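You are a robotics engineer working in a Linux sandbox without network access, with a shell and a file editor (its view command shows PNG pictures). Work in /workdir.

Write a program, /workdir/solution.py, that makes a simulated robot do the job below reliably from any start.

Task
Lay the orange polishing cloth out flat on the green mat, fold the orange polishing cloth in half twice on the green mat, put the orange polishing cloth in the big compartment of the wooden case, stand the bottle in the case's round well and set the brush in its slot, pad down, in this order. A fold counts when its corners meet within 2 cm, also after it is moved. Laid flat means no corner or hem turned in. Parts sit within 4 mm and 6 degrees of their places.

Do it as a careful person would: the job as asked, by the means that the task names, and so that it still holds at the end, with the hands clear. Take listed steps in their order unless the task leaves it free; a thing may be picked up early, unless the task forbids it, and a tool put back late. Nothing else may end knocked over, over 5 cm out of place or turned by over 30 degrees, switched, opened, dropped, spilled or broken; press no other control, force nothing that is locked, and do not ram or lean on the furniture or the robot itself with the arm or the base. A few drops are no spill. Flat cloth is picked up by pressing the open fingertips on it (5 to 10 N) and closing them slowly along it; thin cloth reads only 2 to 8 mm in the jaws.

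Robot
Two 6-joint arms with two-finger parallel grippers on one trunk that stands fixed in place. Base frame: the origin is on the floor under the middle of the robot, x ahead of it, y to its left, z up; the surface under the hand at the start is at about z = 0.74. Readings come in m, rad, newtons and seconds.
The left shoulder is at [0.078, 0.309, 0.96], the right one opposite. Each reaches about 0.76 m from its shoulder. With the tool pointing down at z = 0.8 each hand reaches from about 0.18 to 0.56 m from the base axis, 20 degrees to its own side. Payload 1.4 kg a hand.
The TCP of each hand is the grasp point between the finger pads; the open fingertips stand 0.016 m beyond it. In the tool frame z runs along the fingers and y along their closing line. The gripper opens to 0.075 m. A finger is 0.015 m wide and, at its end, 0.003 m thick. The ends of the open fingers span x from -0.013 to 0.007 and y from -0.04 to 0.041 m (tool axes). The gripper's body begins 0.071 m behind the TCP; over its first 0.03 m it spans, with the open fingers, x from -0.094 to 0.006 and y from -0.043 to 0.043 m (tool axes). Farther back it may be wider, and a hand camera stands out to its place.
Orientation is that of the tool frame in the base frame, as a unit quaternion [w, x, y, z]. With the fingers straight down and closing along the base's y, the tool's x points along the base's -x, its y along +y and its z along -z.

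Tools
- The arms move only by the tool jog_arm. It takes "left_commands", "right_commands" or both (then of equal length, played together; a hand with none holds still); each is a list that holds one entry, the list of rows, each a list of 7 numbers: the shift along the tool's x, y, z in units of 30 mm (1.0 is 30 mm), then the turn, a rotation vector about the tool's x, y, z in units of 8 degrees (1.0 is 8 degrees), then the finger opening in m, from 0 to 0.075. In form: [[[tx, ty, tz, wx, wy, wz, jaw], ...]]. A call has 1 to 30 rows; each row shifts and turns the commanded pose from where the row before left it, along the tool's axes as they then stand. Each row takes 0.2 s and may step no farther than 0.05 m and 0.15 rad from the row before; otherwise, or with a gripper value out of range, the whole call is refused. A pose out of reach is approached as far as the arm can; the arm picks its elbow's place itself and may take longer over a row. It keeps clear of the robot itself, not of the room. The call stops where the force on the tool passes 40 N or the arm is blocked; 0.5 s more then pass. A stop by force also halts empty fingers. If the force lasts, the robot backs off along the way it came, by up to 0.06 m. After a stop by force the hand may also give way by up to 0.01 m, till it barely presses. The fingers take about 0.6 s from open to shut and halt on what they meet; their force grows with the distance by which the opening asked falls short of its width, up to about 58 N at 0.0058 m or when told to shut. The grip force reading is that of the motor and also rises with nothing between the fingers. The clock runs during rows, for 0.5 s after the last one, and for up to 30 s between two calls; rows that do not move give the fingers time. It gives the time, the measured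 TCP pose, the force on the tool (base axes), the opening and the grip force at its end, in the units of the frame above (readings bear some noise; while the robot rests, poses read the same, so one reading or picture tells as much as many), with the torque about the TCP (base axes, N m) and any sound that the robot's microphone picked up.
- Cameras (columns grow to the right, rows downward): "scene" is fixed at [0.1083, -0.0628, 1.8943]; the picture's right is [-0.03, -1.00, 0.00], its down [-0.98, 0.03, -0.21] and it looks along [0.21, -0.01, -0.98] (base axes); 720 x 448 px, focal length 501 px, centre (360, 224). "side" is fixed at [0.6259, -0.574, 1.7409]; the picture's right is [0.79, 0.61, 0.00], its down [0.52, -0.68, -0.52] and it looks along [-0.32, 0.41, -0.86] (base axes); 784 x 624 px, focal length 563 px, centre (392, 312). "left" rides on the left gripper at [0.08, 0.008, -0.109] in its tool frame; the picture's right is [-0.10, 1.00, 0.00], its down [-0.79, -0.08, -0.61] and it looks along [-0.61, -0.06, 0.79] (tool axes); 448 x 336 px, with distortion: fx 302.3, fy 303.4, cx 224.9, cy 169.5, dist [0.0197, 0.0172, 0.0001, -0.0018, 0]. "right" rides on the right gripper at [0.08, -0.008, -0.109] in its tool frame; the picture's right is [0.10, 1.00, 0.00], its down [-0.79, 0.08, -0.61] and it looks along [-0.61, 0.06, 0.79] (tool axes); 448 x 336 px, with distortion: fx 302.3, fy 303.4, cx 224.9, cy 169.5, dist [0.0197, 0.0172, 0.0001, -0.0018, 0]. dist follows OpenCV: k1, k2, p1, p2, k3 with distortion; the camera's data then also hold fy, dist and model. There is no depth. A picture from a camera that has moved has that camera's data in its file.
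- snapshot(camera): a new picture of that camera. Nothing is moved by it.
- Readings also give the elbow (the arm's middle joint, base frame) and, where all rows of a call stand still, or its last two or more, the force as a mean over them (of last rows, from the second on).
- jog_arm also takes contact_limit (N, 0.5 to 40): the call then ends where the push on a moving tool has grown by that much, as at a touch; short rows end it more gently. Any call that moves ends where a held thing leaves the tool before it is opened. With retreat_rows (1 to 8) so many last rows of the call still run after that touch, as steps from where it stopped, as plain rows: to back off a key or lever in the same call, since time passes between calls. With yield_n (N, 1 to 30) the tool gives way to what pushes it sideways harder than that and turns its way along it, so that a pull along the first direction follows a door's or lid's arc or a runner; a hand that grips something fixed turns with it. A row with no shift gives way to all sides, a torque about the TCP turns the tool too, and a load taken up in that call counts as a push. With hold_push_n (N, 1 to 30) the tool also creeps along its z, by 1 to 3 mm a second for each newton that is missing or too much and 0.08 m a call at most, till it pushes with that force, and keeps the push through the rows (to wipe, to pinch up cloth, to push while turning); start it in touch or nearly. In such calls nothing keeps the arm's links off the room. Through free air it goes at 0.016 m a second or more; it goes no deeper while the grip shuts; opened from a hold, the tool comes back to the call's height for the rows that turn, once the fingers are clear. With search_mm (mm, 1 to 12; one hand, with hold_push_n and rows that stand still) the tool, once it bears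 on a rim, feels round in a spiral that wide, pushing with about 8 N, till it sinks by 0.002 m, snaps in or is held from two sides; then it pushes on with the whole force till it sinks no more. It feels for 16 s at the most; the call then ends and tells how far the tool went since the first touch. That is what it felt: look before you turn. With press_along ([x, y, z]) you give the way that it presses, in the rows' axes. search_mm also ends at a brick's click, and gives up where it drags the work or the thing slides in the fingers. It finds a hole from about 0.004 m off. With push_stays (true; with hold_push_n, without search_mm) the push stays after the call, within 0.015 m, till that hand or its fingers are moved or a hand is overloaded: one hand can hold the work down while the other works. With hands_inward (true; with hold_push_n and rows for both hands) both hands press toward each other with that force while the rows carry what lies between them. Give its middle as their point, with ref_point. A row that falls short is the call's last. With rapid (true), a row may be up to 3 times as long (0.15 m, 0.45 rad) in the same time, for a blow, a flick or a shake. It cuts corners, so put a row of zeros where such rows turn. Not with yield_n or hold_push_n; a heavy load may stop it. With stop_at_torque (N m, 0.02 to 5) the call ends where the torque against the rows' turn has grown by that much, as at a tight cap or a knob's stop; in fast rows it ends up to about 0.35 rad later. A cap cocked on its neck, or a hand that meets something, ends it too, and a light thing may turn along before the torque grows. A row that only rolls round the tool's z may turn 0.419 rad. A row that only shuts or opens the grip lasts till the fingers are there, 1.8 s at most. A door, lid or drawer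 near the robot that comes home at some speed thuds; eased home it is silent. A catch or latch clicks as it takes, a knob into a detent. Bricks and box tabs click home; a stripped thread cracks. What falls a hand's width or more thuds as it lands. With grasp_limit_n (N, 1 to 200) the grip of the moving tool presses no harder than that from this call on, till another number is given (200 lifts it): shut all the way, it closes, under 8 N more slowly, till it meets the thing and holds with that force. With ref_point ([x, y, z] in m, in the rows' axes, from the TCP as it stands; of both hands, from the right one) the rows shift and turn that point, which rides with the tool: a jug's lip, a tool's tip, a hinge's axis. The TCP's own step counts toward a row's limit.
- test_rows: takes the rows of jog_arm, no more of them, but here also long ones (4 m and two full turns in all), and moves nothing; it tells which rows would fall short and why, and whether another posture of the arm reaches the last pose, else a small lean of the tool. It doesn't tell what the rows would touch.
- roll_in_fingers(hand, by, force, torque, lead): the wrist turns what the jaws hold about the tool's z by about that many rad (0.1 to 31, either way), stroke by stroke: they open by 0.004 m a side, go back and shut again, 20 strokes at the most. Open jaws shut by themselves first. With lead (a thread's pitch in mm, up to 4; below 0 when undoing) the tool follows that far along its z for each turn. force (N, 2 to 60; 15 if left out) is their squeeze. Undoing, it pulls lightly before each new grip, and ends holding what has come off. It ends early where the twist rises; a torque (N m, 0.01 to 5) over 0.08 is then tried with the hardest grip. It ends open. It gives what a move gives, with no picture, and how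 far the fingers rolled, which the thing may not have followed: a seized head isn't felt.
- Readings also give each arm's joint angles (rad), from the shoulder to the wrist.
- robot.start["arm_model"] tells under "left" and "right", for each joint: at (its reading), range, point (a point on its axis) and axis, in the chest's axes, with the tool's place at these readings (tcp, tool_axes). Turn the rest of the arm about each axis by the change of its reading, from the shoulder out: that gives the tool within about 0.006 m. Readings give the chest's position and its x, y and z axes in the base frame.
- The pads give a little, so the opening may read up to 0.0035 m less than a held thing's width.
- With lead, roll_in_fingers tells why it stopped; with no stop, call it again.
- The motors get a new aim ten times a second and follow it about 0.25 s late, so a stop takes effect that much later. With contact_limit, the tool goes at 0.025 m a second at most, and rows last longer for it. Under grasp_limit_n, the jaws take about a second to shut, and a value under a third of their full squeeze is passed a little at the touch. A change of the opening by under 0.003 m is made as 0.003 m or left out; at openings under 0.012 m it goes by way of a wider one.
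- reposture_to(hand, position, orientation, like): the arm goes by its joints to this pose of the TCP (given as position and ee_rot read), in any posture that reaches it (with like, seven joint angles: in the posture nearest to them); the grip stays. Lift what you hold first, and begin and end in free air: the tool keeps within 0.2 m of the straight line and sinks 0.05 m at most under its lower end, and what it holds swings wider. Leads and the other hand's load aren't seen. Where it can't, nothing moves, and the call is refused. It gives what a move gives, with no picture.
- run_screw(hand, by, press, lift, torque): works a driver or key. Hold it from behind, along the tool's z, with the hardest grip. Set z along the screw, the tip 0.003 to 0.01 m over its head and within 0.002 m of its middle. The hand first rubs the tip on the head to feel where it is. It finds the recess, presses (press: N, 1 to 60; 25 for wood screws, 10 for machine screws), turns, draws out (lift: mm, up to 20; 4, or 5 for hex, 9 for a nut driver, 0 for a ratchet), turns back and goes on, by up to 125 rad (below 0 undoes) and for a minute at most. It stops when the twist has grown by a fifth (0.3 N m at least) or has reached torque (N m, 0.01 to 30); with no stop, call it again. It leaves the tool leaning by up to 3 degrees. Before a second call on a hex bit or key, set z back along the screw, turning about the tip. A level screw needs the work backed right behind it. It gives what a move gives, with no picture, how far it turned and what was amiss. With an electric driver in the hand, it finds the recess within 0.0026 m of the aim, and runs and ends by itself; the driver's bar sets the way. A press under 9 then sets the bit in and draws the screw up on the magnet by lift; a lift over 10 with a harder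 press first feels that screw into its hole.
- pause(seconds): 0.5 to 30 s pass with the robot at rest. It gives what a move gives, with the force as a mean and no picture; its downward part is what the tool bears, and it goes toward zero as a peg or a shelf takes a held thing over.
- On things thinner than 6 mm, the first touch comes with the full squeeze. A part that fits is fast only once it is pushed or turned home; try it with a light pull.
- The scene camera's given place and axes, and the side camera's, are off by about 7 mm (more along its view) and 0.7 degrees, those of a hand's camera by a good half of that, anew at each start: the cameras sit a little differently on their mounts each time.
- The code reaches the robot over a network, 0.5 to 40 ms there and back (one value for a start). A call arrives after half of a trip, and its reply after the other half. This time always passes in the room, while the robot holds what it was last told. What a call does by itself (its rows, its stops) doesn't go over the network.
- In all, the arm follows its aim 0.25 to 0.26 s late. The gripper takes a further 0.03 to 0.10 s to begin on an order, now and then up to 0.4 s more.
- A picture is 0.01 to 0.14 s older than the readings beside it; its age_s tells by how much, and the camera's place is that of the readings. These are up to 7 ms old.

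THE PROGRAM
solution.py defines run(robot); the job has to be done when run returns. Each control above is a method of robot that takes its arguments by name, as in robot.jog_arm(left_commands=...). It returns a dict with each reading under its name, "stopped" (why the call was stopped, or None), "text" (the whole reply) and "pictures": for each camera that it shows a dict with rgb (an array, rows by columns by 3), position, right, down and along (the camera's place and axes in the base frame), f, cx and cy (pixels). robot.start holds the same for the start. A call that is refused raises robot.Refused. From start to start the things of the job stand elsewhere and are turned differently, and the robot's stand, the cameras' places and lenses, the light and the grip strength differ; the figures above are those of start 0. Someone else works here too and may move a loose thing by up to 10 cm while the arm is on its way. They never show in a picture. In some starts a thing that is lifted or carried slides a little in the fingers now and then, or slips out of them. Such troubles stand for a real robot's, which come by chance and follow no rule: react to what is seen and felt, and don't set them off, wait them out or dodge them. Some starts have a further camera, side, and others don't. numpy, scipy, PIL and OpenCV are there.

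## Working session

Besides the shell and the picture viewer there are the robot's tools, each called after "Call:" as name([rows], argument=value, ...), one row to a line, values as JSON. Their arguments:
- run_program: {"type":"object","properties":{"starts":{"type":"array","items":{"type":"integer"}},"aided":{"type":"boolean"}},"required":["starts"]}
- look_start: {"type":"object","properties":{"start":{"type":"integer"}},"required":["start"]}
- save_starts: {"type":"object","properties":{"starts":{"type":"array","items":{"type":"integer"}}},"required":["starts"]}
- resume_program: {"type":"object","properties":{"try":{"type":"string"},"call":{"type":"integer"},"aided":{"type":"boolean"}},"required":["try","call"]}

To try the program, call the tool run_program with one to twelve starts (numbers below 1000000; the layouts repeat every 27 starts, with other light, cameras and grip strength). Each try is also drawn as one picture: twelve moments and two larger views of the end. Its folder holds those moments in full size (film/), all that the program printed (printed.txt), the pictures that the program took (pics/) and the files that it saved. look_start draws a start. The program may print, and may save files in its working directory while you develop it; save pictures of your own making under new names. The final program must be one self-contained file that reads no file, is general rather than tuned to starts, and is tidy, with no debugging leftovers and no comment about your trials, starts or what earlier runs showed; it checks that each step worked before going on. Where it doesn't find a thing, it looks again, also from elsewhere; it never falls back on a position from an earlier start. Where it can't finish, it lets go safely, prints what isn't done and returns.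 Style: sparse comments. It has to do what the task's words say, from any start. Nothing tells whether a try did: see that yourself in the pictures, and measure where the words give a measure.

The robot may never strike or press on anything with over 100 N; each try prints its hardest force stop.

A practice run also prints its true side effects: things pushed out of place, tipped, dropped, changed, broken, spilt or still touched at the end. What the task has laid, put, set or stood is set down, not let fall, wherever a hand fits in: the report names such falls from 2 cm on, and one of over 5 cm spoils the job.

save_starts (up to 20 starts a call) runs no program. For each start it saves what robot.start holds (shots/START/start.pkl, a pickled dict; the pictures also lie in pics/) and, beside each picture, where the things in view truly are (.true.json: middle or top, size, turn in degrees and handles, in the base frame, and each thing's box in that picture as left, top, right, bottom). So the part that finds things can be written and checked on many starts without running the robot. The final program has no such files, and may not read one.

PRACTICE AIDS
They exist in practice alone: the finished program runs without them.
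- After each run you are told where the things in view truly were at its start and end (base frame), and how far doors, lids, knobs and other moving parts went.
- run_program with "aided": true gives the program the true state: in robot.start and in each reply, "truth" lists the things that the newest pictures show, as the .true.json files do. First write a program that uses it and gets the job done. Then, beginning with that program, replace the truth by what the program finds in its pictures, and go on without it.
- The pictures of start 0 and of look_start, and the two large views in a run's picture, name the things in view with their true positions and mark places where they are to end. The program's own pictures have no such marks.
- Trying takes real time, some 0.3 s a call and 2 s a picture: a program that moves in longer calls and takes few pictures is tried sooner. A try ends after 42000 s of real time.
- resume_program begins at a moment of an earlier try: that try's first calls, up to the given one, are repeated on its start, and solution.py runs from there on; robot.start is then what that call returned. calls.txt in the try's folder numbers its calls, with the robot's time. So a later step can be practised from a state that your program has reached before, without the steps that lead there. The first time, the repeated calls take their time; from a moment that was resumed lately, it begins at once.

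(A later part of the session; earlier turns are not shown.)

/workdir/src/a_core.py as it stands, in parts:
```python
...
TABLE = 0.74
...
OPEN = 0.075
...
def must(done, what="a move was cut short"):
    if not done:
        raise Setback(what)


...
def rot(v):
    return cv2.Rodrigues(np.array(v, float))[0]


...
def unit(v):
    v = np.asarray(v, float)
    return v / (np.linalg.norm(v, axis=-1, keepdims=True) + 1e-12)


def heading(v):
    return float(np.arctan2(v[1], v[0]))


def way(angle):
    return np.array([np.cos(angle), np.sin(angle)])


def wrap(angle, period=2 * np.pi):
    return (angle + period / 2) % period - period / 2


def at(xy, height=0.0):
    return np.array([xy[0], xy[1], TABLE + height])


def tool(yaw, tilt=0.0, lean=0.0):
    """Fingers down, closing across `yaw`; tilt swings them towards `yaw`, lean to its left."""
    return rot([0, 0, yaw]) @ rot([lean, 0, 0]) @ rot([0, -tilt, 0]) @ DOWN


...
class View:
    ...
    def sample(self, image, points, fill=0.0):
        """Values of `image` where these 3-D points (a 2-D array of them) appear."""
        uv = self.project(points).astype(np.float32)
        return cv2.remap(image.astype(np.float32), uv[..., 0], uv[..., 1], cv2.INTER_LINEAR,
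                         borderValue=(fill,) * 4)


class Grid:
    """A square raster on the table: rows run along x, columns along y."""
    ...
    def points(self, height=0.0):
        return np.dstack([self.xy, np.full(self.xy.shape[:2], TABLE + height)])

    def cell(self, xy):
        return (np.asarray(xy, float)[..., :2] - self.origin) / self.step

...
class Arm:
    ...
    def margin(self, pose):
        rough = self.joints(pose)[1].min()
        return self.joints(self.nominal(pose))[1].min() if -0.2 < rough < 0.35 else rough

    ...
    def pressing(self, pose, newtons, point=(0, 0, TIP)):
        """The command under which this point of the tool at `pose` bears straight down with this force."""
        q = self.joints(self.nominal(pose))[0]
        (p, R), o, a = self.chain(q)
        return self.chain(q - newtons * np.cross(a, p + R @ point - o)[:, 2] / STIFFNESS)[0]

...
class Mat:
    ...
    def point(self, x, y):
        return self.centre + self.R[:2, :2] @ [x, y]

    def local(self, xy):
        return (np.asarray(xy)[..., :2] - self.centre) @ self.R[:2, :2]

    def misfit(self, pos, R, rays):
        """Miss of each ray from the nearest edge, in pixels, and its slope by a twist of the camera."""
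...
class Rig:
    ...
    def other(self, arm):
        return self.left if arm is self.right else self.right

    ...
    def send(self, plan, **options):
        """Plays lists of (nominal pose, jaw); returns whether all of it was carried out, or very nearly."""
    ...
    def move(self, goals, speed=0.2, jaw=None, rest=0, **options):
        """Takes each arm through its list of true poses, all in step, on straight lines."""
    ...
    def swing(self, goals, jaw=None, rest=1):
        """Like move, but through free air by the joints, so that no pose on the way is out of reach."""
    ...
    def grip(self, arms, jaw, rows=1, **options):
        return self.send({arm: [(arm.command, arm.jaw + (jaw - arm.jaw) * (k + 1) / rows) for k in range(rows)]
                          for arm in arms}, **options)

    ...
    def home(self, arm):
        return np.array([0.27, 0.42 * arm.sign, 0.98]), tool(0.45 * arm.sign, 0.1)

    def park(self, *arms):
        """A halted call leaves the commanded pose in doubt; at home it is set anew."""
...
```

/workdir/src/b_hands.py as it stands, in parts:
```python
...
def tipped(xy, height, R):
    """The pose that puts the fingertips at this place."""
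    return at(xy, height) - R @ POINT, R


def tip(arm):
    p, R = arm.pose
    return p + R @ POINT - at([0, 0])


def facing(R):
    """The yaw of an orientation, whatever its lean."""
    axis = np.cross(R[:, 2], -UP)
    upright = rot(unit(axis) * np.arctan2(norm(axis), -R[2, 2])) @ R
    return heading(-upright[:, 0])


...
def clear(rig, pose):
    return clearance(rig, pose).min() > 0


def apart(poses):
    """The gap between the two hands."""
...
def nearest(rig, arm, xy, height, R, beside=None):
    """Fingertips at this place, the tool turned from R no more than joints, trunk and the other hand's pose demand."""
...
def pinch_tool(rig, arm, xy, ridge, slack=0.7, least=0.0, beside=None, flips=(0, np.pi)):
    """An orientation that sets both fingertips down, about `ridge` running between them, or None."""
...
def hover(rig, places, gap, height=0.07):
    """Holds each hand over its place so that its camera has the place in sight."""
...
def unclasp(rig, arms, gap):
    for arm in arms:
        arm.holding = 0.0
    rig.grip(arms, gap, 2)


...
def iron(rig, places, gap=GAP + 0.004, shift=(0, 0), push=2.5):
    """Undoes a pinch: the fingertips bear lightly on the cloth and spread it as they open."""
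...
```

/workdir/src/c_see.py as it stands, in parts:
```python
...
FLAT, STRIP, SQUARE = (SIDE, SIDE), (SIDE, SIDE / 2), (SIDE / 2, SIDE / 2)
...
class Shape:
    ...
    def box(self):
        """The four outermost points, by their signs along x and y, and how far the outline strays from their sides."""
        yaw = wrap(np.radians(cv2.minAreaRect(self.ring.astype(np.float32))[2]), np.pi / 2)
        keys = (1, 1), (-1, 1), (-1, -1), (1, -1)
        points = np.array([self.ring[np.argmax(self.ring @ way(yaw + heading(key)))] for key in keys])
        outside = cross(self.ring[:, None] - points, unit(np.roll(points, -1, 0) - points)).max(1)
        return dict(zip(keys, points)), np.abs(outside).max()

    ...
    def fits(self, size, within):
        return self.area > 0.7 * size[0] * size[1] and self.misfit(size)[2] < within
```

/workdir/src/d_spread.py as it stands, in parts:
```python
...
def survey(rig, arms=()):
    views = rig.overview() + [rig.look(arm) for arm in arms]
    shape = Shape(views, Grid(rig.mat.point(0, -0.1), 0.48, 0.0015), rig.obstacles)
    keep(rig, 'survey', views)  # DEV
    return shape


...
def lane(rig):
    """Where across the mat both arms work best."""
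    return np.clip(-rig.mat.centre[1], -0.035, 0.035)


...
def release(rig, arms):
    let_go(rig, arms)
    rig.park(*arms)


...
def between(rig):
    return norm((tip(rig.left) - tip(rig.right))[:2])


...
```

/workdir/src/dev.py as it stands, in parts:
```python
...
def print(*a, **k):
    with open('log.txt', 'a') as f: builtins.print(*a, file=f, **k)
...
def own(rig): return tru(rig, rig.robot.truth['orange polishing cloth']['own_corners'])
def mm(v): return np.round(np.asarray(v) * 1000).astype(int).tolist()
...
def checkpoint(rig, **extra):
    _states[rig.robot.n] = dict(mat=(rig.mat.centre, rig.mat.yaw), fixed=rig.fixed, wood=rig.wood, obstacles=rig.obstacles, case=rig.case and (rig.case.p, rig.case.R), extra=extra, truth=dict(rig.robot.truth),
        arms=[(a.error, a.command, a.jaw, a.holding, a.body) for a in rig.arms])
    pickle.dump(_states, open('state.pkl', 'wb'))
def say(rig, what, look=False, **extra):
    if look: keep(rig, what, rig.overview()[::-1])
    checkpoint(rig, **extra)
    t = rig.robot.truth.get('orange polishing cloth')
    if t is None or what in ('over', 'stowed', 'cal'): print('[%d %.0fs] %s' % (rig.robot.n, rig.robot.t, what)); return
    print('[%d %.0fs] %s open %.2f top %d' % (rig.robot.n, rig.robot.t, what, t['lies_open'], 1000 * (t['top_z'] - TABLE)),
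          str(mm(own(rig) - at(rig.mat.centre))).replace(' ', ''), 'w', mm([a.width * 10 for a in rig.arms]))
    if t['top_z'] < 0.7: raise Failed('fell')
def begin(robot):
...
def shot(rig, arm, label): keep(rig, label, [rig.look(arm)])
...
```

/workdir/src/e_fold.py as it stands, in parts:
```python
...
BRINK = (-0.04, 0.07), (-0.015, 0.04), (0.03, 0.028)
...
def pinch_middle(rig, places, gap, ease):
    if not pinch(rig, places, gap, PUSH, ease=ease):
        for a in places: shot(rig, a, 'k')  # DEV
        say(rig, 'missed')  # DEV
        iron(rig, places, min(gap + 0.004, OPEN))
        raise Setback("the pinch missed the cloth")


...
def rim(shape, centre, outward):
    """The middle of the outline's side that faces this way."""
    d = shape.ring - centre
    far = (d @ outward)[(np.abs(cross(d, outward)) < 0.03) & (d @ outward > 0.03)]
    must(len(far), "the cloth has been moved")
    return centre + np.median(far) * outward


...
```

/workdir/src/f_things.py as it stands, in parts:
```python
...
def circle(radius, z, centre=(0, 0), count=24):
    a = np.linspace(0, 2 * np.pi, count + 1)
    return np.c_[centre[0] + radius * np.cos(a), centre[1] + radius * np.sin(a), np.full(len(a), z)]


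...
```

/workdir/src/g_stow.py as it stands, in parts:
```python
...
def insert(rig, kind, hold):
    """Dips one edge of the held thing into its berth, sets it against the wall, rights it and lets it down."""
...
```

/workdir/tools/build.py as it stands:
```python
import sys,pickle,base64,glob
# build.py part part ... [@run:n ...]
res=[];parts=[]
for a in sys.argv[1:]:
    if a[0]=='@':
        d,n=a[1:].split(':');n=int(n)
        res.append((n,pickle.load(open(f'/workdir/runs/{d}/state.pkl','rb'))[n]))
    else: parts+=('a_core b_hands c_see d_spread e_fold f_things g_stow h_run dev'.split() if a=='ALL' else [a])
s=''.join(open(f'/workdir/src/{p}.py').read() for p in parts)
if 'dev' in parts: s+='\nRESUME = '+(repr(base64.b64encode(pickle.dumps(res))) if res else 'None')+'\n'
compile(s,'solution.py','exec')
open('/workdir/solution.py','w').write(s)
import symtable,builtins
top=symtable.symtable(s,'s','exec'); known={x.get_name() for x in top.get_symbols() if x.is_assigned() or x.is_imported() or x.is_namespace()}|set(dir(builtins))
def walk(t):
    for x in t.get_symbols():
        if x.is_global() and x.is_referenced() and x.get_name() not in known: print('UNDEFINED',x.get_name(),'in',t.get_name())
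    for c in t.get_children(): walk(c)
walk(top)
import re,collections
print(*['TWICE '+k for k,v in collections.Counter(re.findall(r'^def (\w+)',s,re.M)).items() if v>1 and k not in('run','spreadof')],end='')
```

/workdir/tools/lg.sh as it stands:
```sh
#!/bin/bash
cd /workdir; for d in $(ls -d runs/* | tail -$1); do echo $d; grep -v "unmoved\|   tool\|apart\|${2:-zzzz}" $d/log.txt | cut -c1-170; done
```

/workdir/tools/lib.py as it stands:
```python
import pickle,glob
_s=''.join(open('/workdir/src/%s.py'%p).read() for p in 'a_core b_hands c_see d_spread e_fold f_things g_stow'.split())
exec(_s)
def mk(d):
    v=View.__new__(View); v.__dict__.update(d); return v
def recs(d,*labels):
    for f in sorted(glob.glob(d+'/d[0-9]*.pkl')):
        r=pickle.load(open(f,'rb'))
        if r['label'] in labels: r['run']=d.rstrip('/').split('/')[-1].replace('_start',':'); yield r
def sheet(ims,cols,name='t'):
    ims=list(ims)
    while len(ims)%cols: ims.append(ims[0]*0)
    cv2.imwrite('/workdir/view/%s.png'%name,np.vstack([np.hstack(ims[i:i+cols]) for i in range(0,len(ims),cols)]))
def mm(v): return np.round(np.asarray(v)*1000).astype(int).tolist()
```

```bash
cd /workdir && for n in 21 22 23 24 25 26 27 28 29 30 31 32 34 35 36 37 38 42 44 47 50 52 54 56 58 59; do echo "== $n: $(grep -o 'stroke\|tunnel\|scoop\|wedge\|pressing\|pinch[_a-z]*\|gather\|fold_[a-z]*\|rig.arms' src/exp$n.py | sort | uniq -c | awk '{printf "%s×%s ",$2,$1}') | $(grep -m1 'for .* in .*(' src/exp$n.py | cut -c1-150)"; done
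```

```text
== 21: pinch_tool×1 rig.arms×3  |     for back, high in ((0.025, 0.03), (0, 0.015), (0.04, 0.04), (0.025, 0.03), (0.015, 0.02)):
== 22: fold_once×1 fold_twice×1  | 
== 23: pressing×1  |     for gap, push, rows in ((0.075, 6, 16), (0.075, 20, 16), (0.075, 3, 16), (0.05, 12, 16), (0.075, 12, 24), (0.05, 4, 16), (0.05, 20, 4)):
== 24: pressing×1  |     for i, (push, gap) in enumerate(((20, 0.05), (10, 0.05), (6, 0.05), (20, 0.03), (10, 0.07), (10, 0.03))):
== 25: pressing×3 scoop×7  |     for a, b in ((-0.015, 0.005), (0.005, depth / 2 + 0.003), (depth / 2 + 0.003, depth)):
== 26: pressing×1 scoop×4  |     rig.send({arm: [(arm.pressing(pose(s, 0), push, toe), gap) for s in np.r_[-0.012, np.arange(-0.012, depth, 0.005), depth]]})
== 27: pinch×3 pressing×2 rig.arms×1  |     rig.send({arm: [press_row(arm, A(g0), ahead, lean(g0), g0, side, f) for f in (0, push / 2, push, push)]})
== 28: pinch×1 pinch_tool×1 rig.arms×1  |     rig.send({arm: [(arm.nominal(B(0.058, 0.028, 0.002, g)), g) for g in (0.04, 0.025, 0.01)] + [(arm.nominal(B(0.058, 0.028, 0.003, 0.004)), 0)] * 2}
== 29: pinch_tool×1 pressing×1  |     rig.move({arm: [tipped(spot, h, R) for h in (0.03, 0.008)]}, speed=0.12, jaw=gap)
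== 30: pinch_tool×1 pressing×1  |     rig.move({arm: [tipped(spot, h, R) for h in (0.03, 0.008)]}, speed=0.12, jaw=gap)
== 31: pinch×1 pinch_tool×1 rig.arms×8  |     for cam in (rig.left, rig.right, 'side' if 'side' in rig.fixed else 'scene'): shot(rig, cam, label)
== 32: pinch×1 pinch_tool×1 rig.arms×8  |     for cam in (rig.left, rig.right, third if third in rig.fixed else 'scene'): shot(rig, cam, label)
== 34: pinch×1 pinched×1  |     for h in (0.04, 0.065, 0.09):
== 35: rig.arms×2  |     centre, yaw, xy = (rig.extra[k] for k in ('centre', 'yaw', 'xy'))
== 36: rig.arms×4  |     go([(crease - s * ahead, h, 0.3) for s, h in ((0.035, 0.016), (0.045, 0.07))], speed=0.08)
== 37: pinch×1 rig.arms×7  |             for a, (d, R) in hold.items():
== 38: pressing×2 wedge×7  |     rig.send({L: [row(g0, f) for f in (0, push / 2, push, push)]})
== 42: pinch×1 pinched×1 rig.arms×1  |     most = lambda xy, h, top: next((t for t in np.arange(top, 0.3, -0.02) if clear(rig, tipped(xy, h, tool(yaw - np.pi / 2, t)))), 0.3)
== 44: fold_twice×1  | 
== 47: pinch_tool×1 pressing×1 rig.arms×1  |     for arm, inset, least in ((rig.left, IL, TL), (rig.right, IR, TR)):
== 50: fold_once×2 pinch_middle×1 pinch_tool×1 pinched×1 rig.arms×1  |     hems = {side: (corners[1, side] + corners[-1, side]) / 2 for side in (1, -1)}
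== 52: pressing×1  |         t = next((t for t in np.arange(0.6, 0.0, -0.02) if clear(rig, tipped(hem - inset * across, 0, tool(yaw - np.pi / 2, t)))), 0.3)
== 54: pressing×1  |     t = next((t for t in np.arange(0.6, 0.0, -0.02) if clear(rig, tipped(hem - IN * across, 0, tool(yaw - np.pi / 2, t)))), 0.3)
== 56: pressing×1 rig.arms×1 wedge×2  |     tilt = max(np.arange(0, 0.55, 0.05), key=lambda t: min(0.12, *(arm.margin(closing(w, t)[0]) for w in (gap, 0.006))))
== 58:  |         options = [(t, l) for t in T2 + np.arange(0, 0.3, 0.05) for l in lean + np.arange(0, 0.5, 0.05)]
== 59: rig.arms×3 stroke×1  |                  for arm in rig.arms for key in [(1, arm.sign)]})
```

```bash
cd /workdir && cat > src/exp70.py <<'E'
def fold_a(rig, shape, gap=0.046, ease=0.019, inset=0.02, least=0.0):
    mat, places = rig.mat, {}
    corners = shape.box()[0]
    hems = {side: (corners[1, side] + corners[-1, side]) / 2 for side in (1, -1)}
    centre, across = (hems[1] + hems[-1]) / 2, unit(hems[1] - hems[-1])
    yaw = heading(across) - np.pi / 2
    for arm in rig.arms:
        xy = rim(shape, centre, arm.sign * across) - arm.sign * inset * across
        R = pinch_tool(rig, arm, xy, yaw - arm.sign * np.pi / 2, 0.5, least, rig.home(rig.other(arm)), [0])
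        print('   TOOL %s %.2f %.2f' % (arm.side, facing(R), np.arccos(-R[2, 2])))
        places[arm], arm.body = (xy, R), wrap(yaw - facing(R))
    must(hover(rig, places, gap))
    pinch_middle(rig, places, gap, ease)
    shot(rig, rig.left, 'g'); shot(rig, rig.right, 'g'); say(rig, 'pinched1')
    span, middle = between(rig), (tip(rig.left) + tip(rig.right))[:2] / 2

    def go(*path, **options):
        must(rig.move({arm: [nearest(rig, arm, xy + arm.sign * (span / 2 + 0.003 * (height < 0.025)) * way(course + np.pi / 2), height,
                                     rot([0, 0, course - yaw]) @ places[arm][1]) for xy, height, course in path] for arm in rig.arms}, **options))

    x = np.clip(mat.local([0.48, 0])[0], -0.02, 0.1)
    brink, crease = mat.point(rig.edge, lane(rig)), mat.point(x, lane(rig))
    go((middle, 0.06, yaw), (middle, 0.15, yaw), speed=0.1)
    go(*[(xy, 0.15, mat.yaw) for xy in np.linspace(middle, brink - 0.045 * way(mat.yaw), 9)[1:]], rest=2)
    shot(rig, 'side' if 'side' in rig.fixed else 'scene', 'g'); say(rig, 'hang1')
    go(*[(brink + s * way(mat.yaw), height, mat.yaw) for s, height in BRINK],
       (crease - 0.02 * way(mat.yaw), 0.022, mat.yaw), (crease, 0.008, mat.yaw), speed=0.12, rest=1)
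    unclasp(rig, rig.arms, 0.02)
    go((crease + 0.03 * way(mat.yaw), 0.01, mat.yaw), (crease + 0.035 * way(mat.yaw), 0.05, mat.yaw), speed=0.08)

def arch(rig, shape, wide, narrow, push):
    centre, yaw, _ = shape.misfit(STRIP[::-1])
    along = way(yaw + np.pi / 2)
    c0 = own(rig); order = np.lexsort((c0[:, 2], c0[:, 1] > centre[1]))
    def look(s): shot(rig, 'side' if 'side' in rig.fixed else 'scene', 'f'); checkpoint(rig); print('  [%d] %-8s' % (rig.robot.n, s), str(mm((own(rig) - c0)[order])).replace(' ', ''), 'top', mm(rig.robot.truth['orange polishing cloth']['top_z'] - TABLE), 'w', mm([a.width * 10 for a in rig.arms]), [mm(tip(a) - [*centre, 0]) for a in rig.arms])
    def pose(arm, s, h): return tipped(centre + arm.sign * s * along, h, tool(yaw - arm.sign * np.pi / 2, 0.6))
    print('   margins', [(round(a.margin(pose(a, narrow, 0)), 2), clear(rig, pose(a, wide, 0))) for a in rig.arms], apart({a: pose(a, narrow, 0) for a in rig.arms}))
    must(rig.swing({a: pose(a, wide, 0.05) for a in rig.arms}, jaw=OPEN))
    must(rig.move({a: pose(a, wide, 0.012) for a in rig.arms}, speed=0.1))
    must(rig.send({a: [(a.pressing(pose(a, wide, 0), f), OPEN) for f in np.linspace(0, push, 4)] + [(a.pressing(pose(a, s, 0), push), OPEN) for s in np.linspace(wide, narrow, 10)] for a in rig.arms}))
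    shot(rig, rig.left, 'f'); look('pushed')
    must(rig.move({a: [pose(a, narrow, 0.012), pose(a, wide + 0.02, 0.05), pose(a, wide + 0.05, 0.1)] for a in rig.arms}, speed=0.1))
    rig.park()
    look('free')
    a = rig.left; xy = centre
    P = lambda h: nearest(rig, a, xy, h, tool(yaw, 0.5))
    rig.swing({a: P(0.1)}); rig.move({a: P(0.015)}, speed=0.1); shot(rig, a, 'f')
    rig.grip([a], 0, 10); shot(rig, a, 'f'); look('shut')
    rig.move({a: [P(0.08), P(0.15)]}, speed=0.1, rest=3); look('hang')

def main(robot):
    global LIMIT
    LIMIT = 3000
    rig = begin(robot)
    shape = survey(rig)
    if shape.fits(FLAT, 0.02):
        fold_a(rig, shape); release(rig, rig.arms); shape = survey(rig); say(rig, 'strip')
    arch(rig, shape, 0.07, 0.038, 7)
E
python3 tools/build.py ALL exp70 @149_start9:262 @149_start4:485 @149_start21:157
```

```text
(no output)
```

Call:
resume_program(try="149_start9", call=262, aided=true)

```text
start 9: the program ran to its end; ended at 517 s after 40 calls; force stops 0; side effects: care cloth is still touched; picture: runs/159_start9/film.png
truly, at the start (base frame, m): orange polishing cloth middle [0.479, -0.374, 0.756], its own corners [[0.497, -0.263, 0.741], [0.505, -0.345, 0.741], [0.541, -0.465, 0.741], [0.406, -0.353, 0.741]], 30% lying open; green mat top [0.525, -0.105, 0.74], turned -90.0 degrees; big compartment of the wooden case top [0.485, 0.248, 0.75], turned -90.0 degrees; cleaner bottle middle [0.486, 0.496, 0.789], turned -94.0 degrees; record brush middle [0.449, 0.382, 0.76], turned -81.0 degrees; cleaning job tray middle [0.485, 0.26, 0.747], turned -90.0 degrees; wooden case middle [0.485, 0.218, 0.758], turned -90.0 degrees
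truly, at the end (base frame, m): orange polishing cloth middle [0.472, -0.072, 0.828], its own corners [[0.446, -0.063, 0.775], [0.411, -0.057, 0.804], [0.421, -0.109, 0.741], [0.436, -0.064, 0.749]], 12% lying open; green mat top [0.525, -0.105, 0.74], turned -90.0 degrees; big compartment of the wooden case top [0.485, 0.248, 0.75], turned -90.0 degrees; cleaner bottle middle [0.486, 0.496, 0.789], turned -94.0 degrees; record brush middle [0.449, 0.382, 0.76], turned -81.0 degrees; wooden case middle [0.485, 0.218, 0.758], turned -90.0 degrees; cleaning job tray middle [0.485, 0.26, 0.747], turned -90.0 degrees; channel one fader middle [0.484, -0.748, 0.789], slid to 0.0 (shut 0.0, open 0.07); channel two fader middle [0.481, -0.778, 0.789], slid to 0.008 (shut 0.0, open 0.07)
truly, parts that move: channel one fader slides from 0 (shut) to 70 (open) mm: 0 at the start, 0 to 0 on the way, 0 at the end; channel two fader slides from 0 (shut) to 70 (open) mm: 8 at the start, 8 to 8 on the way, 8 at the end
```

Call:
resume_program(try="149_start4", call=485, aided=true)

```text
start 4: the program ran to its end; ended at 965 s after 40 calls; force stops 0; side effects: care cloth is still touched; picture: runs/160_start4/film.png
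truly, at the start (base frame, m): orange polishing cloth middle [0.378, -0.489, 0.755], its own corners [[0.387, -0.373, 0.741], [0.389, -0.451, 0.741], [0.441, -0.556, 0.741], [0.405, -0.584, 0.741]], 24% lying open; green mat top [0.475, -0.155, 0.74], turned -90.0 degrees; big compartment of the wooden case top [0.435, 0.198, 0.75], turned -90.0 degrees; cleaner bottle middle [0.5, 0.448, 0.789], turned -172.0 degrees; record brush middle [0.399, 0.332, 0.76], turned -81.0 degrees; cleaning job tray middle [0.435, 0.21, 0.747], turned -90.0 degrees; wooden case middle [0.435, 0.168, 0.758], turned -90.0 degrees
truly, at the end (base frame, m): orange polishing cloth middle [0.42, -0.112, 0.793], its own corners [[0.366, -0.124, 0.779], [0.375, -0.102, 0.746], [0.384, -0.007, 0.747], [0.413, -0.211, 0.741]], 26% lying open; green mat top [0.475, -0.155, 0.74], turned -90.0 degrees; big compartment of the wooden case top [0.435, 0.198, 0.75], turned -90.0 degrees; cleaner bottle middle [0.5, 0.448, 0.789], turned -172.0 degrees; record brush middle [0.399, 0.332, 0.76], turned -81.0 degrees; wooden case middle [0.435, 0.168, 0.758], turned -90.0 degrees; cleaning job tray middle [0.435, 0.21, 0.747], turned -90.0 degrees
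```

```bash
cd /workdir && tools/lg.sh 2; S=0.3 G=1 python3 tools/fp.py g,f,survey 6 300 159_start9:273:999 160_start4:496:999
```

```text
runs/159_start9
   TOOL left -1.51 0.45
   TOOL right 1.53 0.00
[275 473s] pinched1 open 0.85 top 26 [[105,166,3],[-112,167,1],[-123,-81,1],[97,-88,8]] w [17, 17]
[278 478s] hang1 open 0.10 top 166 [[-224,171,57],[-219,144,23],[-241,-97,42],[-222,-79,37]] w [17, 17]
[286 490s] strip open 0.54 top 16 [[-90,174,1],[-134,150,1],[-128,-98,1],[-127,-79,1]] w [249, 252]
   margins [(np.float64(0.65), np.False_), (np.float64(0.91), np.True_)] 0.014463492336680366
  [291] pushed   [[-1,20,0],[-1,19,0],[2,-23,0],[6,-21,0]] top 29 w [751, 748] [[5, 49, -1], [-2, -50, 0]]
  [294] free     [[-4,22,0],[-4,21,0],[2,-23,0],[5,-22,0]] top 32 w [751, 748] [[-176, 485, 223], [-177, -350, 222]]
  [300] shut     [[-5,18,0],[-5,21,0],[0,-43,2],[2,-52,0]] top 36 w [20, 748] [[1, -1, 15], [-177, -350, 222]]
  [302] hang     [[24,95,0],[38,121,8],[11,-131,34],[20,-101,63]] top 163 w [20, 748] [[0, 1, 146], [-177, -350, 222]]
runs/160_start4
   TOOL left -1.57 0.25
   TOOL right 1.57 0.00
[498 919s] pinched1 open 0.86 top 26 [[-113,-97,1],[-115,157,1],[104,157,1],[100,-96,13]] w [21, 18]
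[501 924s] hang1 open 0.09 top 166 [[-234,-93,43],[-234,159,39],[-234,160,36],[-219,-89,40]] w [21, 18]
[509 937s] strip open 0.51 top 14 [[-107,-90,1],[-104,163,4],[-100,165,5],[-106,-91,1]] w [260, 234]
   margins [(np.float64(0.53), np.False_), (np.float64(0.77), np.True_)] 0.014463492336680366
  [514] pushed   [[-1,23,1],[-1,24,1],[4,-20,0],[3,-19,-1]] top 24 w [749, 749] [[4, 50, 3], [-2, -48, 2]]
  [517] free     [[-2,23,0],[-1,24,0],[4,-19,1],[3,-18,1]] top 25 w [749, 749] [[-160, 540, 223], [-160, -298, 222]]
  [523] shut     [[-9,36,0],[-8,33,0],[5,-13,1],[4,-13,1]] top 36 w [16, 749] [[0, -1, 16], [-161, -297, 223]]
  [525] hang     [[-2,122,38],[43,36,0],[4,-109,2],[10,-16,2]] top 147 w [16, 749] [[-2, 3, 146], [-161, -297, 223]]
```

View /workdir/view/t.png

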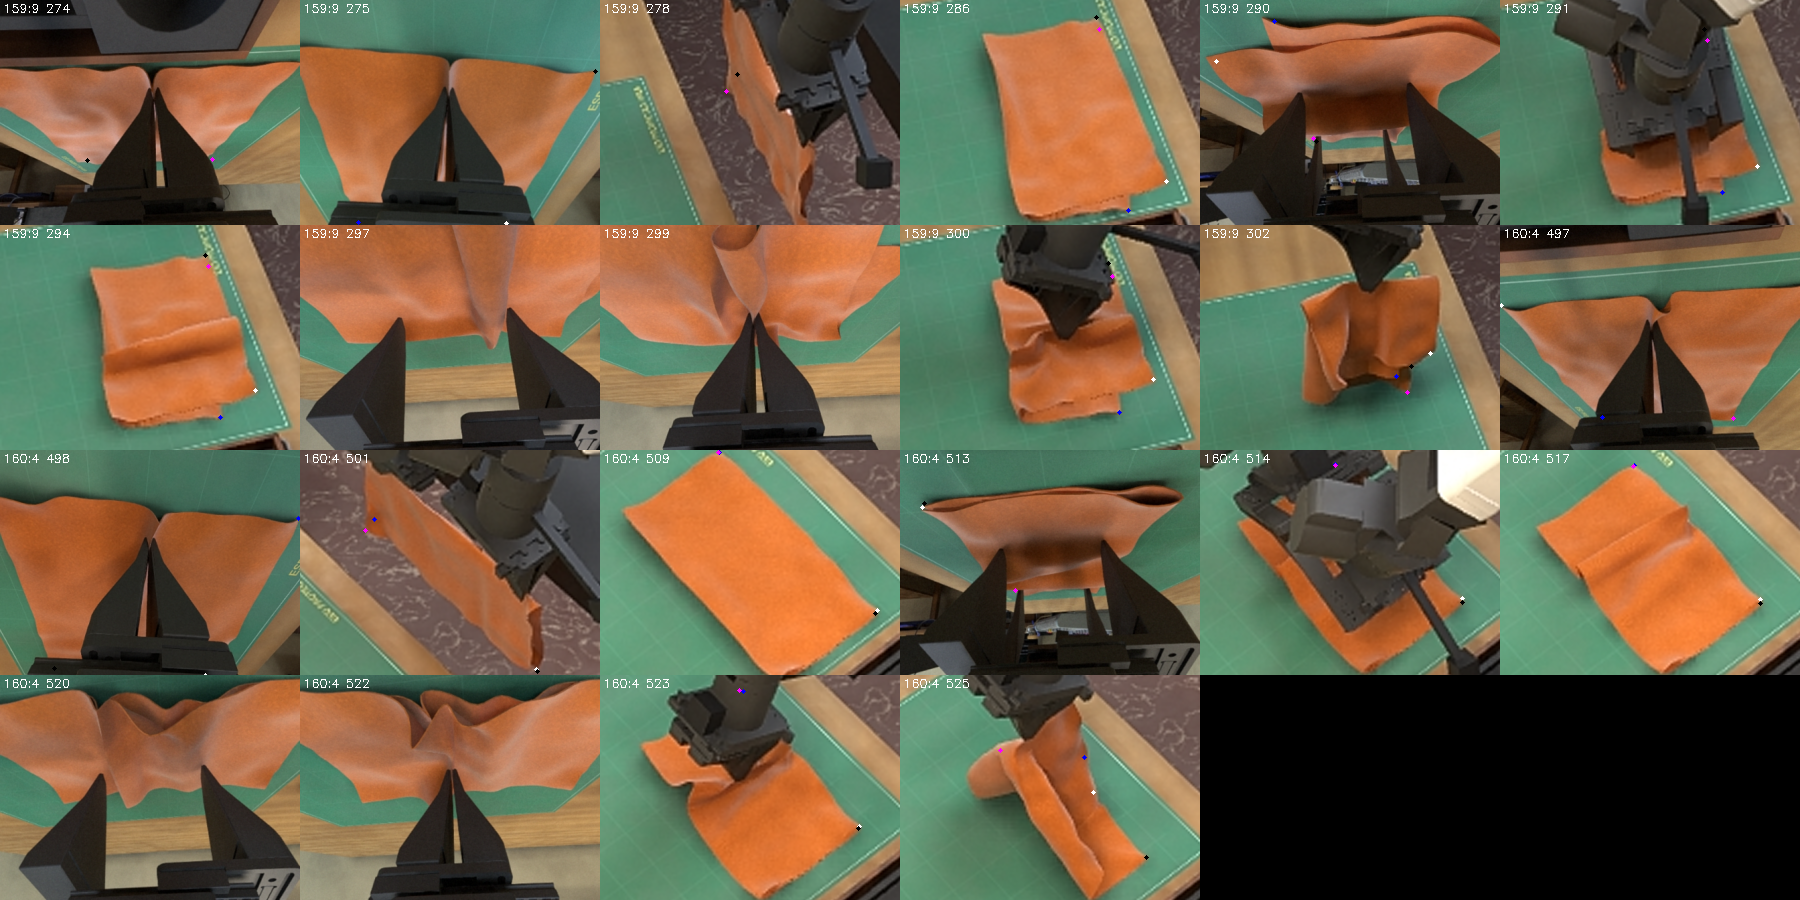

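```bash
cd /workdir && grep -h "up \|pinched1" runs/15[0-4]_*/log.txt | cut -c1-130 | head -14; python3 - <<'E'
import sys; sys.path.insert(0,'/workdir/tools')
from lib import *
ims=[]
for r in recs('runs/159_start9','survey','g'):
    print(r['n'],r['label'],mm(r['own']-at(r['mat'][0])),[t is not None and mm(t-[*r['mat'][0],0]) for t in r['tips']])
    if r['n']<276:
        v=mk(r['views'][-1]); g=Grid(r['mat'][0]+[0,0.04],0.16,0.0006)
        im=v.sample(v.rgb,g.points(0.001)).astype(np.uint8)[...,::-1].copy()
        for p in list(r['own'])+[t for t in r['tips'] if t is not None]: cv2.circle(im,tuple(int(x) for x in g.cell(p)[::-1]),3,(255,0,0),-1)
        ims.append(im[::-1,::-1])
sheet(ims,3)
E
```

```text
[274 475s] pinched1 open 0.85 top 25 [[104,168,3],[-113,167,1],[-123,-80,1],[97,-87,8]] w [17, 17]
[276 476s] up 20 span 219 open 0.86 top 33 [[100,169,3],[-114,167,1],[-121,-82,1],[95,-85,8]] w [17, 17]
[278 477s] up 50 span 216 open 0.76 top 61 [[91,166,1],[-105,162,1],[-109,-85,1],[78,-86,8]] w [17, 17]
[280 478s] up 100 span 217 open 0.43 top 109 [[39,172,1],[-75,156,1],[-63,-93,1],[35,-79,6]] w [17, 17]
[282 480s] up 150 span 217 open 0.12 top 162 [[22,172,49],[13,146,15],[-24,-94,39],[-8,-76,35]] w [17, 17]
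267 survey [[126, 164, 3], [-129, 168, 1], [-139, -80, 1], [114, -87, 8]] [False, False]
274 g [[105, 166, 3], [-112, 167, 1], [-123, -81, 1], [97, -88, 8]] [[-3, 149, 10], [-13, -67, 10]]
275 g [[105, 166, 3], [-112, 167, 1], [-123, -81, 1], [97, -88, 8]] [[-3, 149, 10], [-13, -67, 10]]
278 g [[-224, 171, 57], [-219, 144, 23], [-241, -97, 42], [-222, -79, 37]] [[-227, 146, 148], [-230, -71, 151]]
286 survey [[-90, 174, 1], [-134, 150, 1], [-128, -98, 1], [-127, -79, 1]] [False, False]
```

View /workdir/view/t.png

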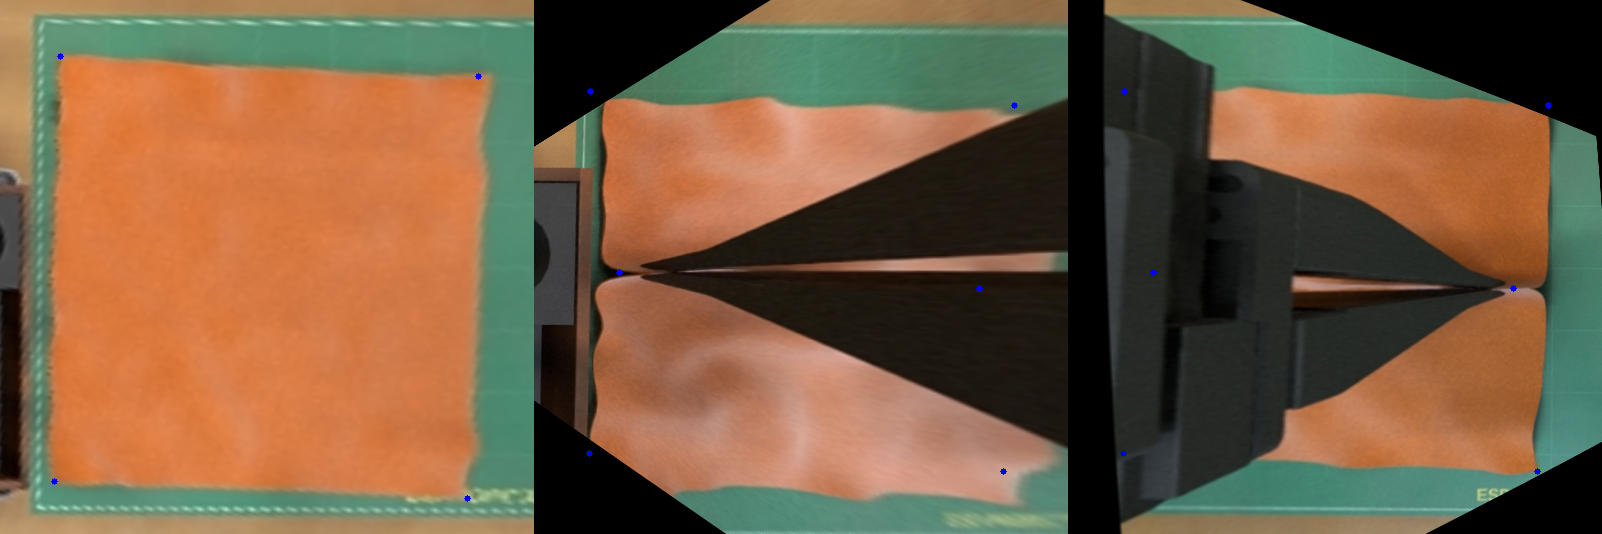

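```bash
cd /workdir && sed -n 1,40p src/exp54.py | cut -c1-220; grep -l "gap .* push" runs/*/log.txt | tr '\n' ' '
```

```text
IN, GL, EL, H, DRAG, HL = 0.014, 0.074, 0.050, 0.06, 0.0, 0.02
def main(robot):
    global LIMIT
    LIMIT = 3000
    rig = begin(robot)
    left, right, mat = rig.left, rig.right, rig.mat
    rig.park()
    shape = survey(rig)
    centre, yaw, mis = shape.misfit(STRIP)
    ahead, across = way(yaw), way(yaw + np.pi / 2)
    hem, crease = rim(shape, centre, across), rim(shape, centre, -across) + 0.007 * across
    t = next((t for t in np.arange(0.6, 0.0, -0.02) if clear(rig, tipped(hem - IN * across, 0, tool(yaw - np.pi / 2, t)))), 0.3)
    RL, RR = tool(yaw - np.pi / 2, t), tool(yaw + np.pi / 2, 0.6)
    rig.swing({left: tipped(hem - 0.005 * across, 0.04, RL), right: tipped(crease, 0.04, RR)}, jaw=GAP)
    spot = rim(Shape([rig.look(left)], Grid(hem, 0.06, 0.0005)), centre, across) - IN * across
    c0 = own(rig); order = np.lexsort((c0[:, 2], c0[:, :2] @ ahead > centre @ ahead))
    print('corners', mm(c0[order] - at(centre)))
    def look(s): shot(rig, left, 'f'); checkpoint(rig); print('  [%d] %-8s' % (rig.robot.n, s), str(mm((own(rig) - c0)[order, :2])).replace(' ', ''), 'w', mm([left.width * 10, right.width * 10]))
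    places = {left: (spot, RL), right: (crease, RR)}
    rig.move({arm: [tipped(xy, h, R) for h in (0.03, 0.012)] for arm, (xy, R) in places.items()}, speed=0.12)
    rig.grip([left], GL)
    def bear(**steps):
        rig.send({arm: [(arm.pressing(tipped(xy, 0, R), f), jaw) for f, jaw in steps[arm.side]] for arm, (xy, R) in places.items()})
    bear(left=[(f, GL) for f in (0, 3, 6, 9)], right=[(f, GAP) for f in (0, 2, 5, 7)])
    bear(left=[(9, j) for j in np.linspace(GL, EL, 7)[1:]], right=[(7, j) for j in np.linspace(GAP, 0.014, 7)[1:]] + [(0.3, 0.014)] * 3 + [(0.3, 0.007), (0.3, 0)])
    look('begun')
    rig.move({left: tipped(spot, HL, RL), right: tipped(crease, HL, RR)}, speed=0.08)
    rig.grip([left], OPEN)
    look('eased')
    for k in (0.65, 1):
        rig.move({left: tipped(spot - k * DRAG * across, HL, RL), right: tipped(crease - k * DRAG * across, k * H, RR)}, speed=0.08)
        look('lift')
    rig.grip([left], 0, 10)
    look('shut')
    rig.move({left: tipped(spot - DRAG * across, 0.11, RL), right: tipped(crease - (DRAG + 0.004) * across, 0.125, RR)}, speed=0.08, rest=2)
    look('hang'); say(rig, 'hang')
runs/014_start6/log.txt runs/016_start6/log.txt runs/018_start1/log.txt runs/026_start1/log.txt runs/033_start1/log.txt 
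```

```bash
cd /workdir && cat > src/exp71.py <<'E'
def trial(rig, name, steps):
    rig.park(); shape = survey(rig)
    centre, yaw, mis = shape.misfit(STRIP[::-1])
    along, out = way(yaw + np.pi / 2), way(yaw)
    c0 = own(rig); order = np.lexsort((c0[:, 2], c0[:, 1] > centre[1]))
    print(name, 'misfit', mm(mis), str(mm((c0 - at(centre))[order, :2])).replace(' ', ''))
    a = rig.left
    def look(s, cam=None): shot(rig, cam or a, 'f'); checkpoint(rig); print('  [%d] %-8s' % (rig.robot.n, s), str(mm((own(rig) - c0)[order, :2].T[::-1])).replace(' ', ''), 'top', mm(rig.robot.truth['orange polishing cloth']['top_z'] - TABLE), 'w', mm(a.width * 10))
    def pose(arm, s, h): return tipped(centre + arm.sign * s * along, h, tool(yaw - arm.sign * np.pi / 2, np.interp(s, (0.05, 0.11), (0.6, 0.3))))
    def both(s0, s1, push):
        must(rig.swing({b: pose(b, s0, 0.06) for b in rig.arms}, jaw=OPEN))
        must(rig.move({b: pose(b, s0, 0.012) for b in rig.arms}, speed=0.1))
        must(rig.send({b: [(b.pressing(pose(b, s0, 0), f), OPEN) for f in np.linspace(0, push, 4)] + [(b.pressing(pose(b, s, 0), push), OPEN) for s in np.linspace(s0, s1, 10)] for b in rig.arms}))
        must(rig.move({b: [pose(b, s1 + 0.005, 0.012), pose(b, s1 + 0.03, 0.06)] for b in rig.arms}, speed=0.1))
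        rig.park(rig.right)
    def place(d):
        xy = centre + d * out
        return xy, next(R for t in np.arange(0, 0.7, 0.05) for R in [tool(yaw, t)] if a.margin(tipped(xy, 0.03, R)) > 0.1)
    def one(d, g0, g1, push, shut=False):
        xy, R = place(d)
        rig.swing({a: tipped(xy, 0.06, R)}, jaw=g0); rig.move({a: tipped(xy, 0.012, R)}, speed=0.12)
        P = lambda f, h=0: a.pressing(tipped(xy, h, R), f)
        rig.send({a: [(P(f), g0) for f in np.linspace(0, push, 4)] + [(P(push), g) for g in np.linspace(g0, g1, int((g0 - g1) / 0.005) + 1)[1:]] + [(P(0, 0.002), g1)] * 3
                  + [(P(0, 0.003), g) for g in np.linspace(g1, 0, 6)[1:] if shut]})
        rig.move({a: tipped(xy, 0.015, R)}, speed=0.1)
        if not shut: rig.move({a: tipped(xy, 0.04, R)}, speed=0.1, jaw=OPEN)
    for s in steps:
        (both if s[0] == 'both' else one)(*s[1:]); look(s[0], 'side' if s[0] == 'both' else None)
    xy, R = place(steps[-1][1])
    rig.move({a: tipped(xy, 0.035, R)}, speed=0.1); look('up', 'side')
    iron(rig, {a: (xy, R)}, OPEN, push=5)
    both(0.06, 0.11, 3)
    rig.park()

def main(robot):
    global LIMIT
    LIMIT = 3000
    rig = begin(robot)
    trial(rig, 'a', [('crease', 0.042, 0.074, 0.045, 9), ('hems', -0.045, 0.074, 0.045, 9), ('mid', 0, 0.06, 0.03, 9, True)])
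    trial(rig, 'c', [('both', 0.06, 0.038, 5), ('mid', 0, 0.074, 0.03, 9, True)])
    trial(rig, 'd', [('mid', 0, 0.074, 0.025, 9, True)])
    trial(rig, 'b', [('hems', -0.045, 0.074, 0.045, 9), ('mid', 0, 0.074, 0.03, 9, True)])
E
python3 tools/build.py ALL exp71 @160_start4:509
```

```text
(no output)
```

Call:
resume_program(try="160_start4", call=509, aided=true)

```text
start 4: the program ran to its end; ended at 1144 s after 103 calls; force stops 0; side effects: none; picture: runs/161_start4/film.png
truly, at the start (base frame, m): orange polishing cloth middle [0.378, -0.489, 0.755], its own corners [[0.387, -0.373, 0.741], [0.389, -0.451, 0.741], [0.441, -0.556, 0.741], [0.405, -0.584, 0.741]], 24% lying open; green mat top [0.475, -0.155, 0.74], turned -90.0 degrees; big compartment of the wooden case top [0.435, 0.198, 0.75], turned -90.0 degrees; cleaner bottle middle [0.5, 0.448, 0.789], turned -172.0 degrees; record brush middle [0.399, 0.332, 0.76], turned -81.0 degrees; cleaning job tray middle [0.435, 0.21, 0.747], turned -90.0 degrees; wooden case middle [0.435, 0.168, 0.758], turned -90.0 degrees
truly, at the end (base frame, m): orange polishing cloth middle [0.433, -0.109, 0.742], its own corners [[0.373, -0.227, 0.743], [0.382, 0.023, 0.745], [0.378, 0.024, 0.744], [0.367, -0.227, 0.743]], 50% lying open; green mat top [0.475, -0.155, 0.74], turned -90.0 degrees; big compartment of the wooden case top [0.435, 0.198, 0.75], turned -90.0 degrees; cleaner bottle middle [0.5, 0.448, 0.789], turned -172.0 degrees; record brush middle [0.399, 0.332, 0.76], turned -81.0 degrees; cleaning job tray middle [0.435, 0.21, 0.747], turned -90.0 degrees; wooden case middle [0.435, 0.168, 0.758], turned -90.0 degrees
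```

```bash
cd /workdir && tools/lg.sh 1; S=0.3 G=1 python3 tools/fp.py g,f,survey 6 300 161_start4
```

```text
runs/161_start4
a misfit 5 [[-62,-126],[-61,-127],[-59,127],[-55,129]]
  [521] crease   [[1,1,-2,-2],[14,14,16,15]] top 18 w 749
  [527] hems     [[15,15,-19,-18],[1,1,3,1]] top 20 w 749
  [532] mid      [[33,33,-29,-28],[-1,-2,5,2]] top 34 w 26
  [534] up       [[41,41,-41,-41],[-3,-3,4,0]] top 58 w 26
c misfit 5 [[-70,-121],[-68,-121],[-58,132],[-58,131]]
  [552] both     [[15,14,-14,-14],[-1,-2,0,1]] top 25 w 749
  [557] mid      [[41,39,-41,-40],[13,13,5,5]] top 42 w 127
  [559] up       [[48,45,-48,-47],[11,11,2,2]] top 61 w 127
d misfit 5 [[-65,-119],[-64,-124],[-61,130],[-60,130]]
  [576] mid      [[26,29,-26,-25],[5,6,10,11]] top 38 w 26
  [578] up       [[35,37,-35,-34],[4,5,11,11]] top 60 w 26
b misfit 6 [[-66,-121],[-67,-120],[-58,131],[-58,132]]
  [596] hems     [[19,19,-15,-16],[-9,-9,-8,-7]] top 22 w 749
  [601] mid      [[40,39,-22,-25],[2,1,2,14]] top 41 w 94
  [603] up       [[45,45,-23,-26],[2,1,3,13]] top 58 w 94
```

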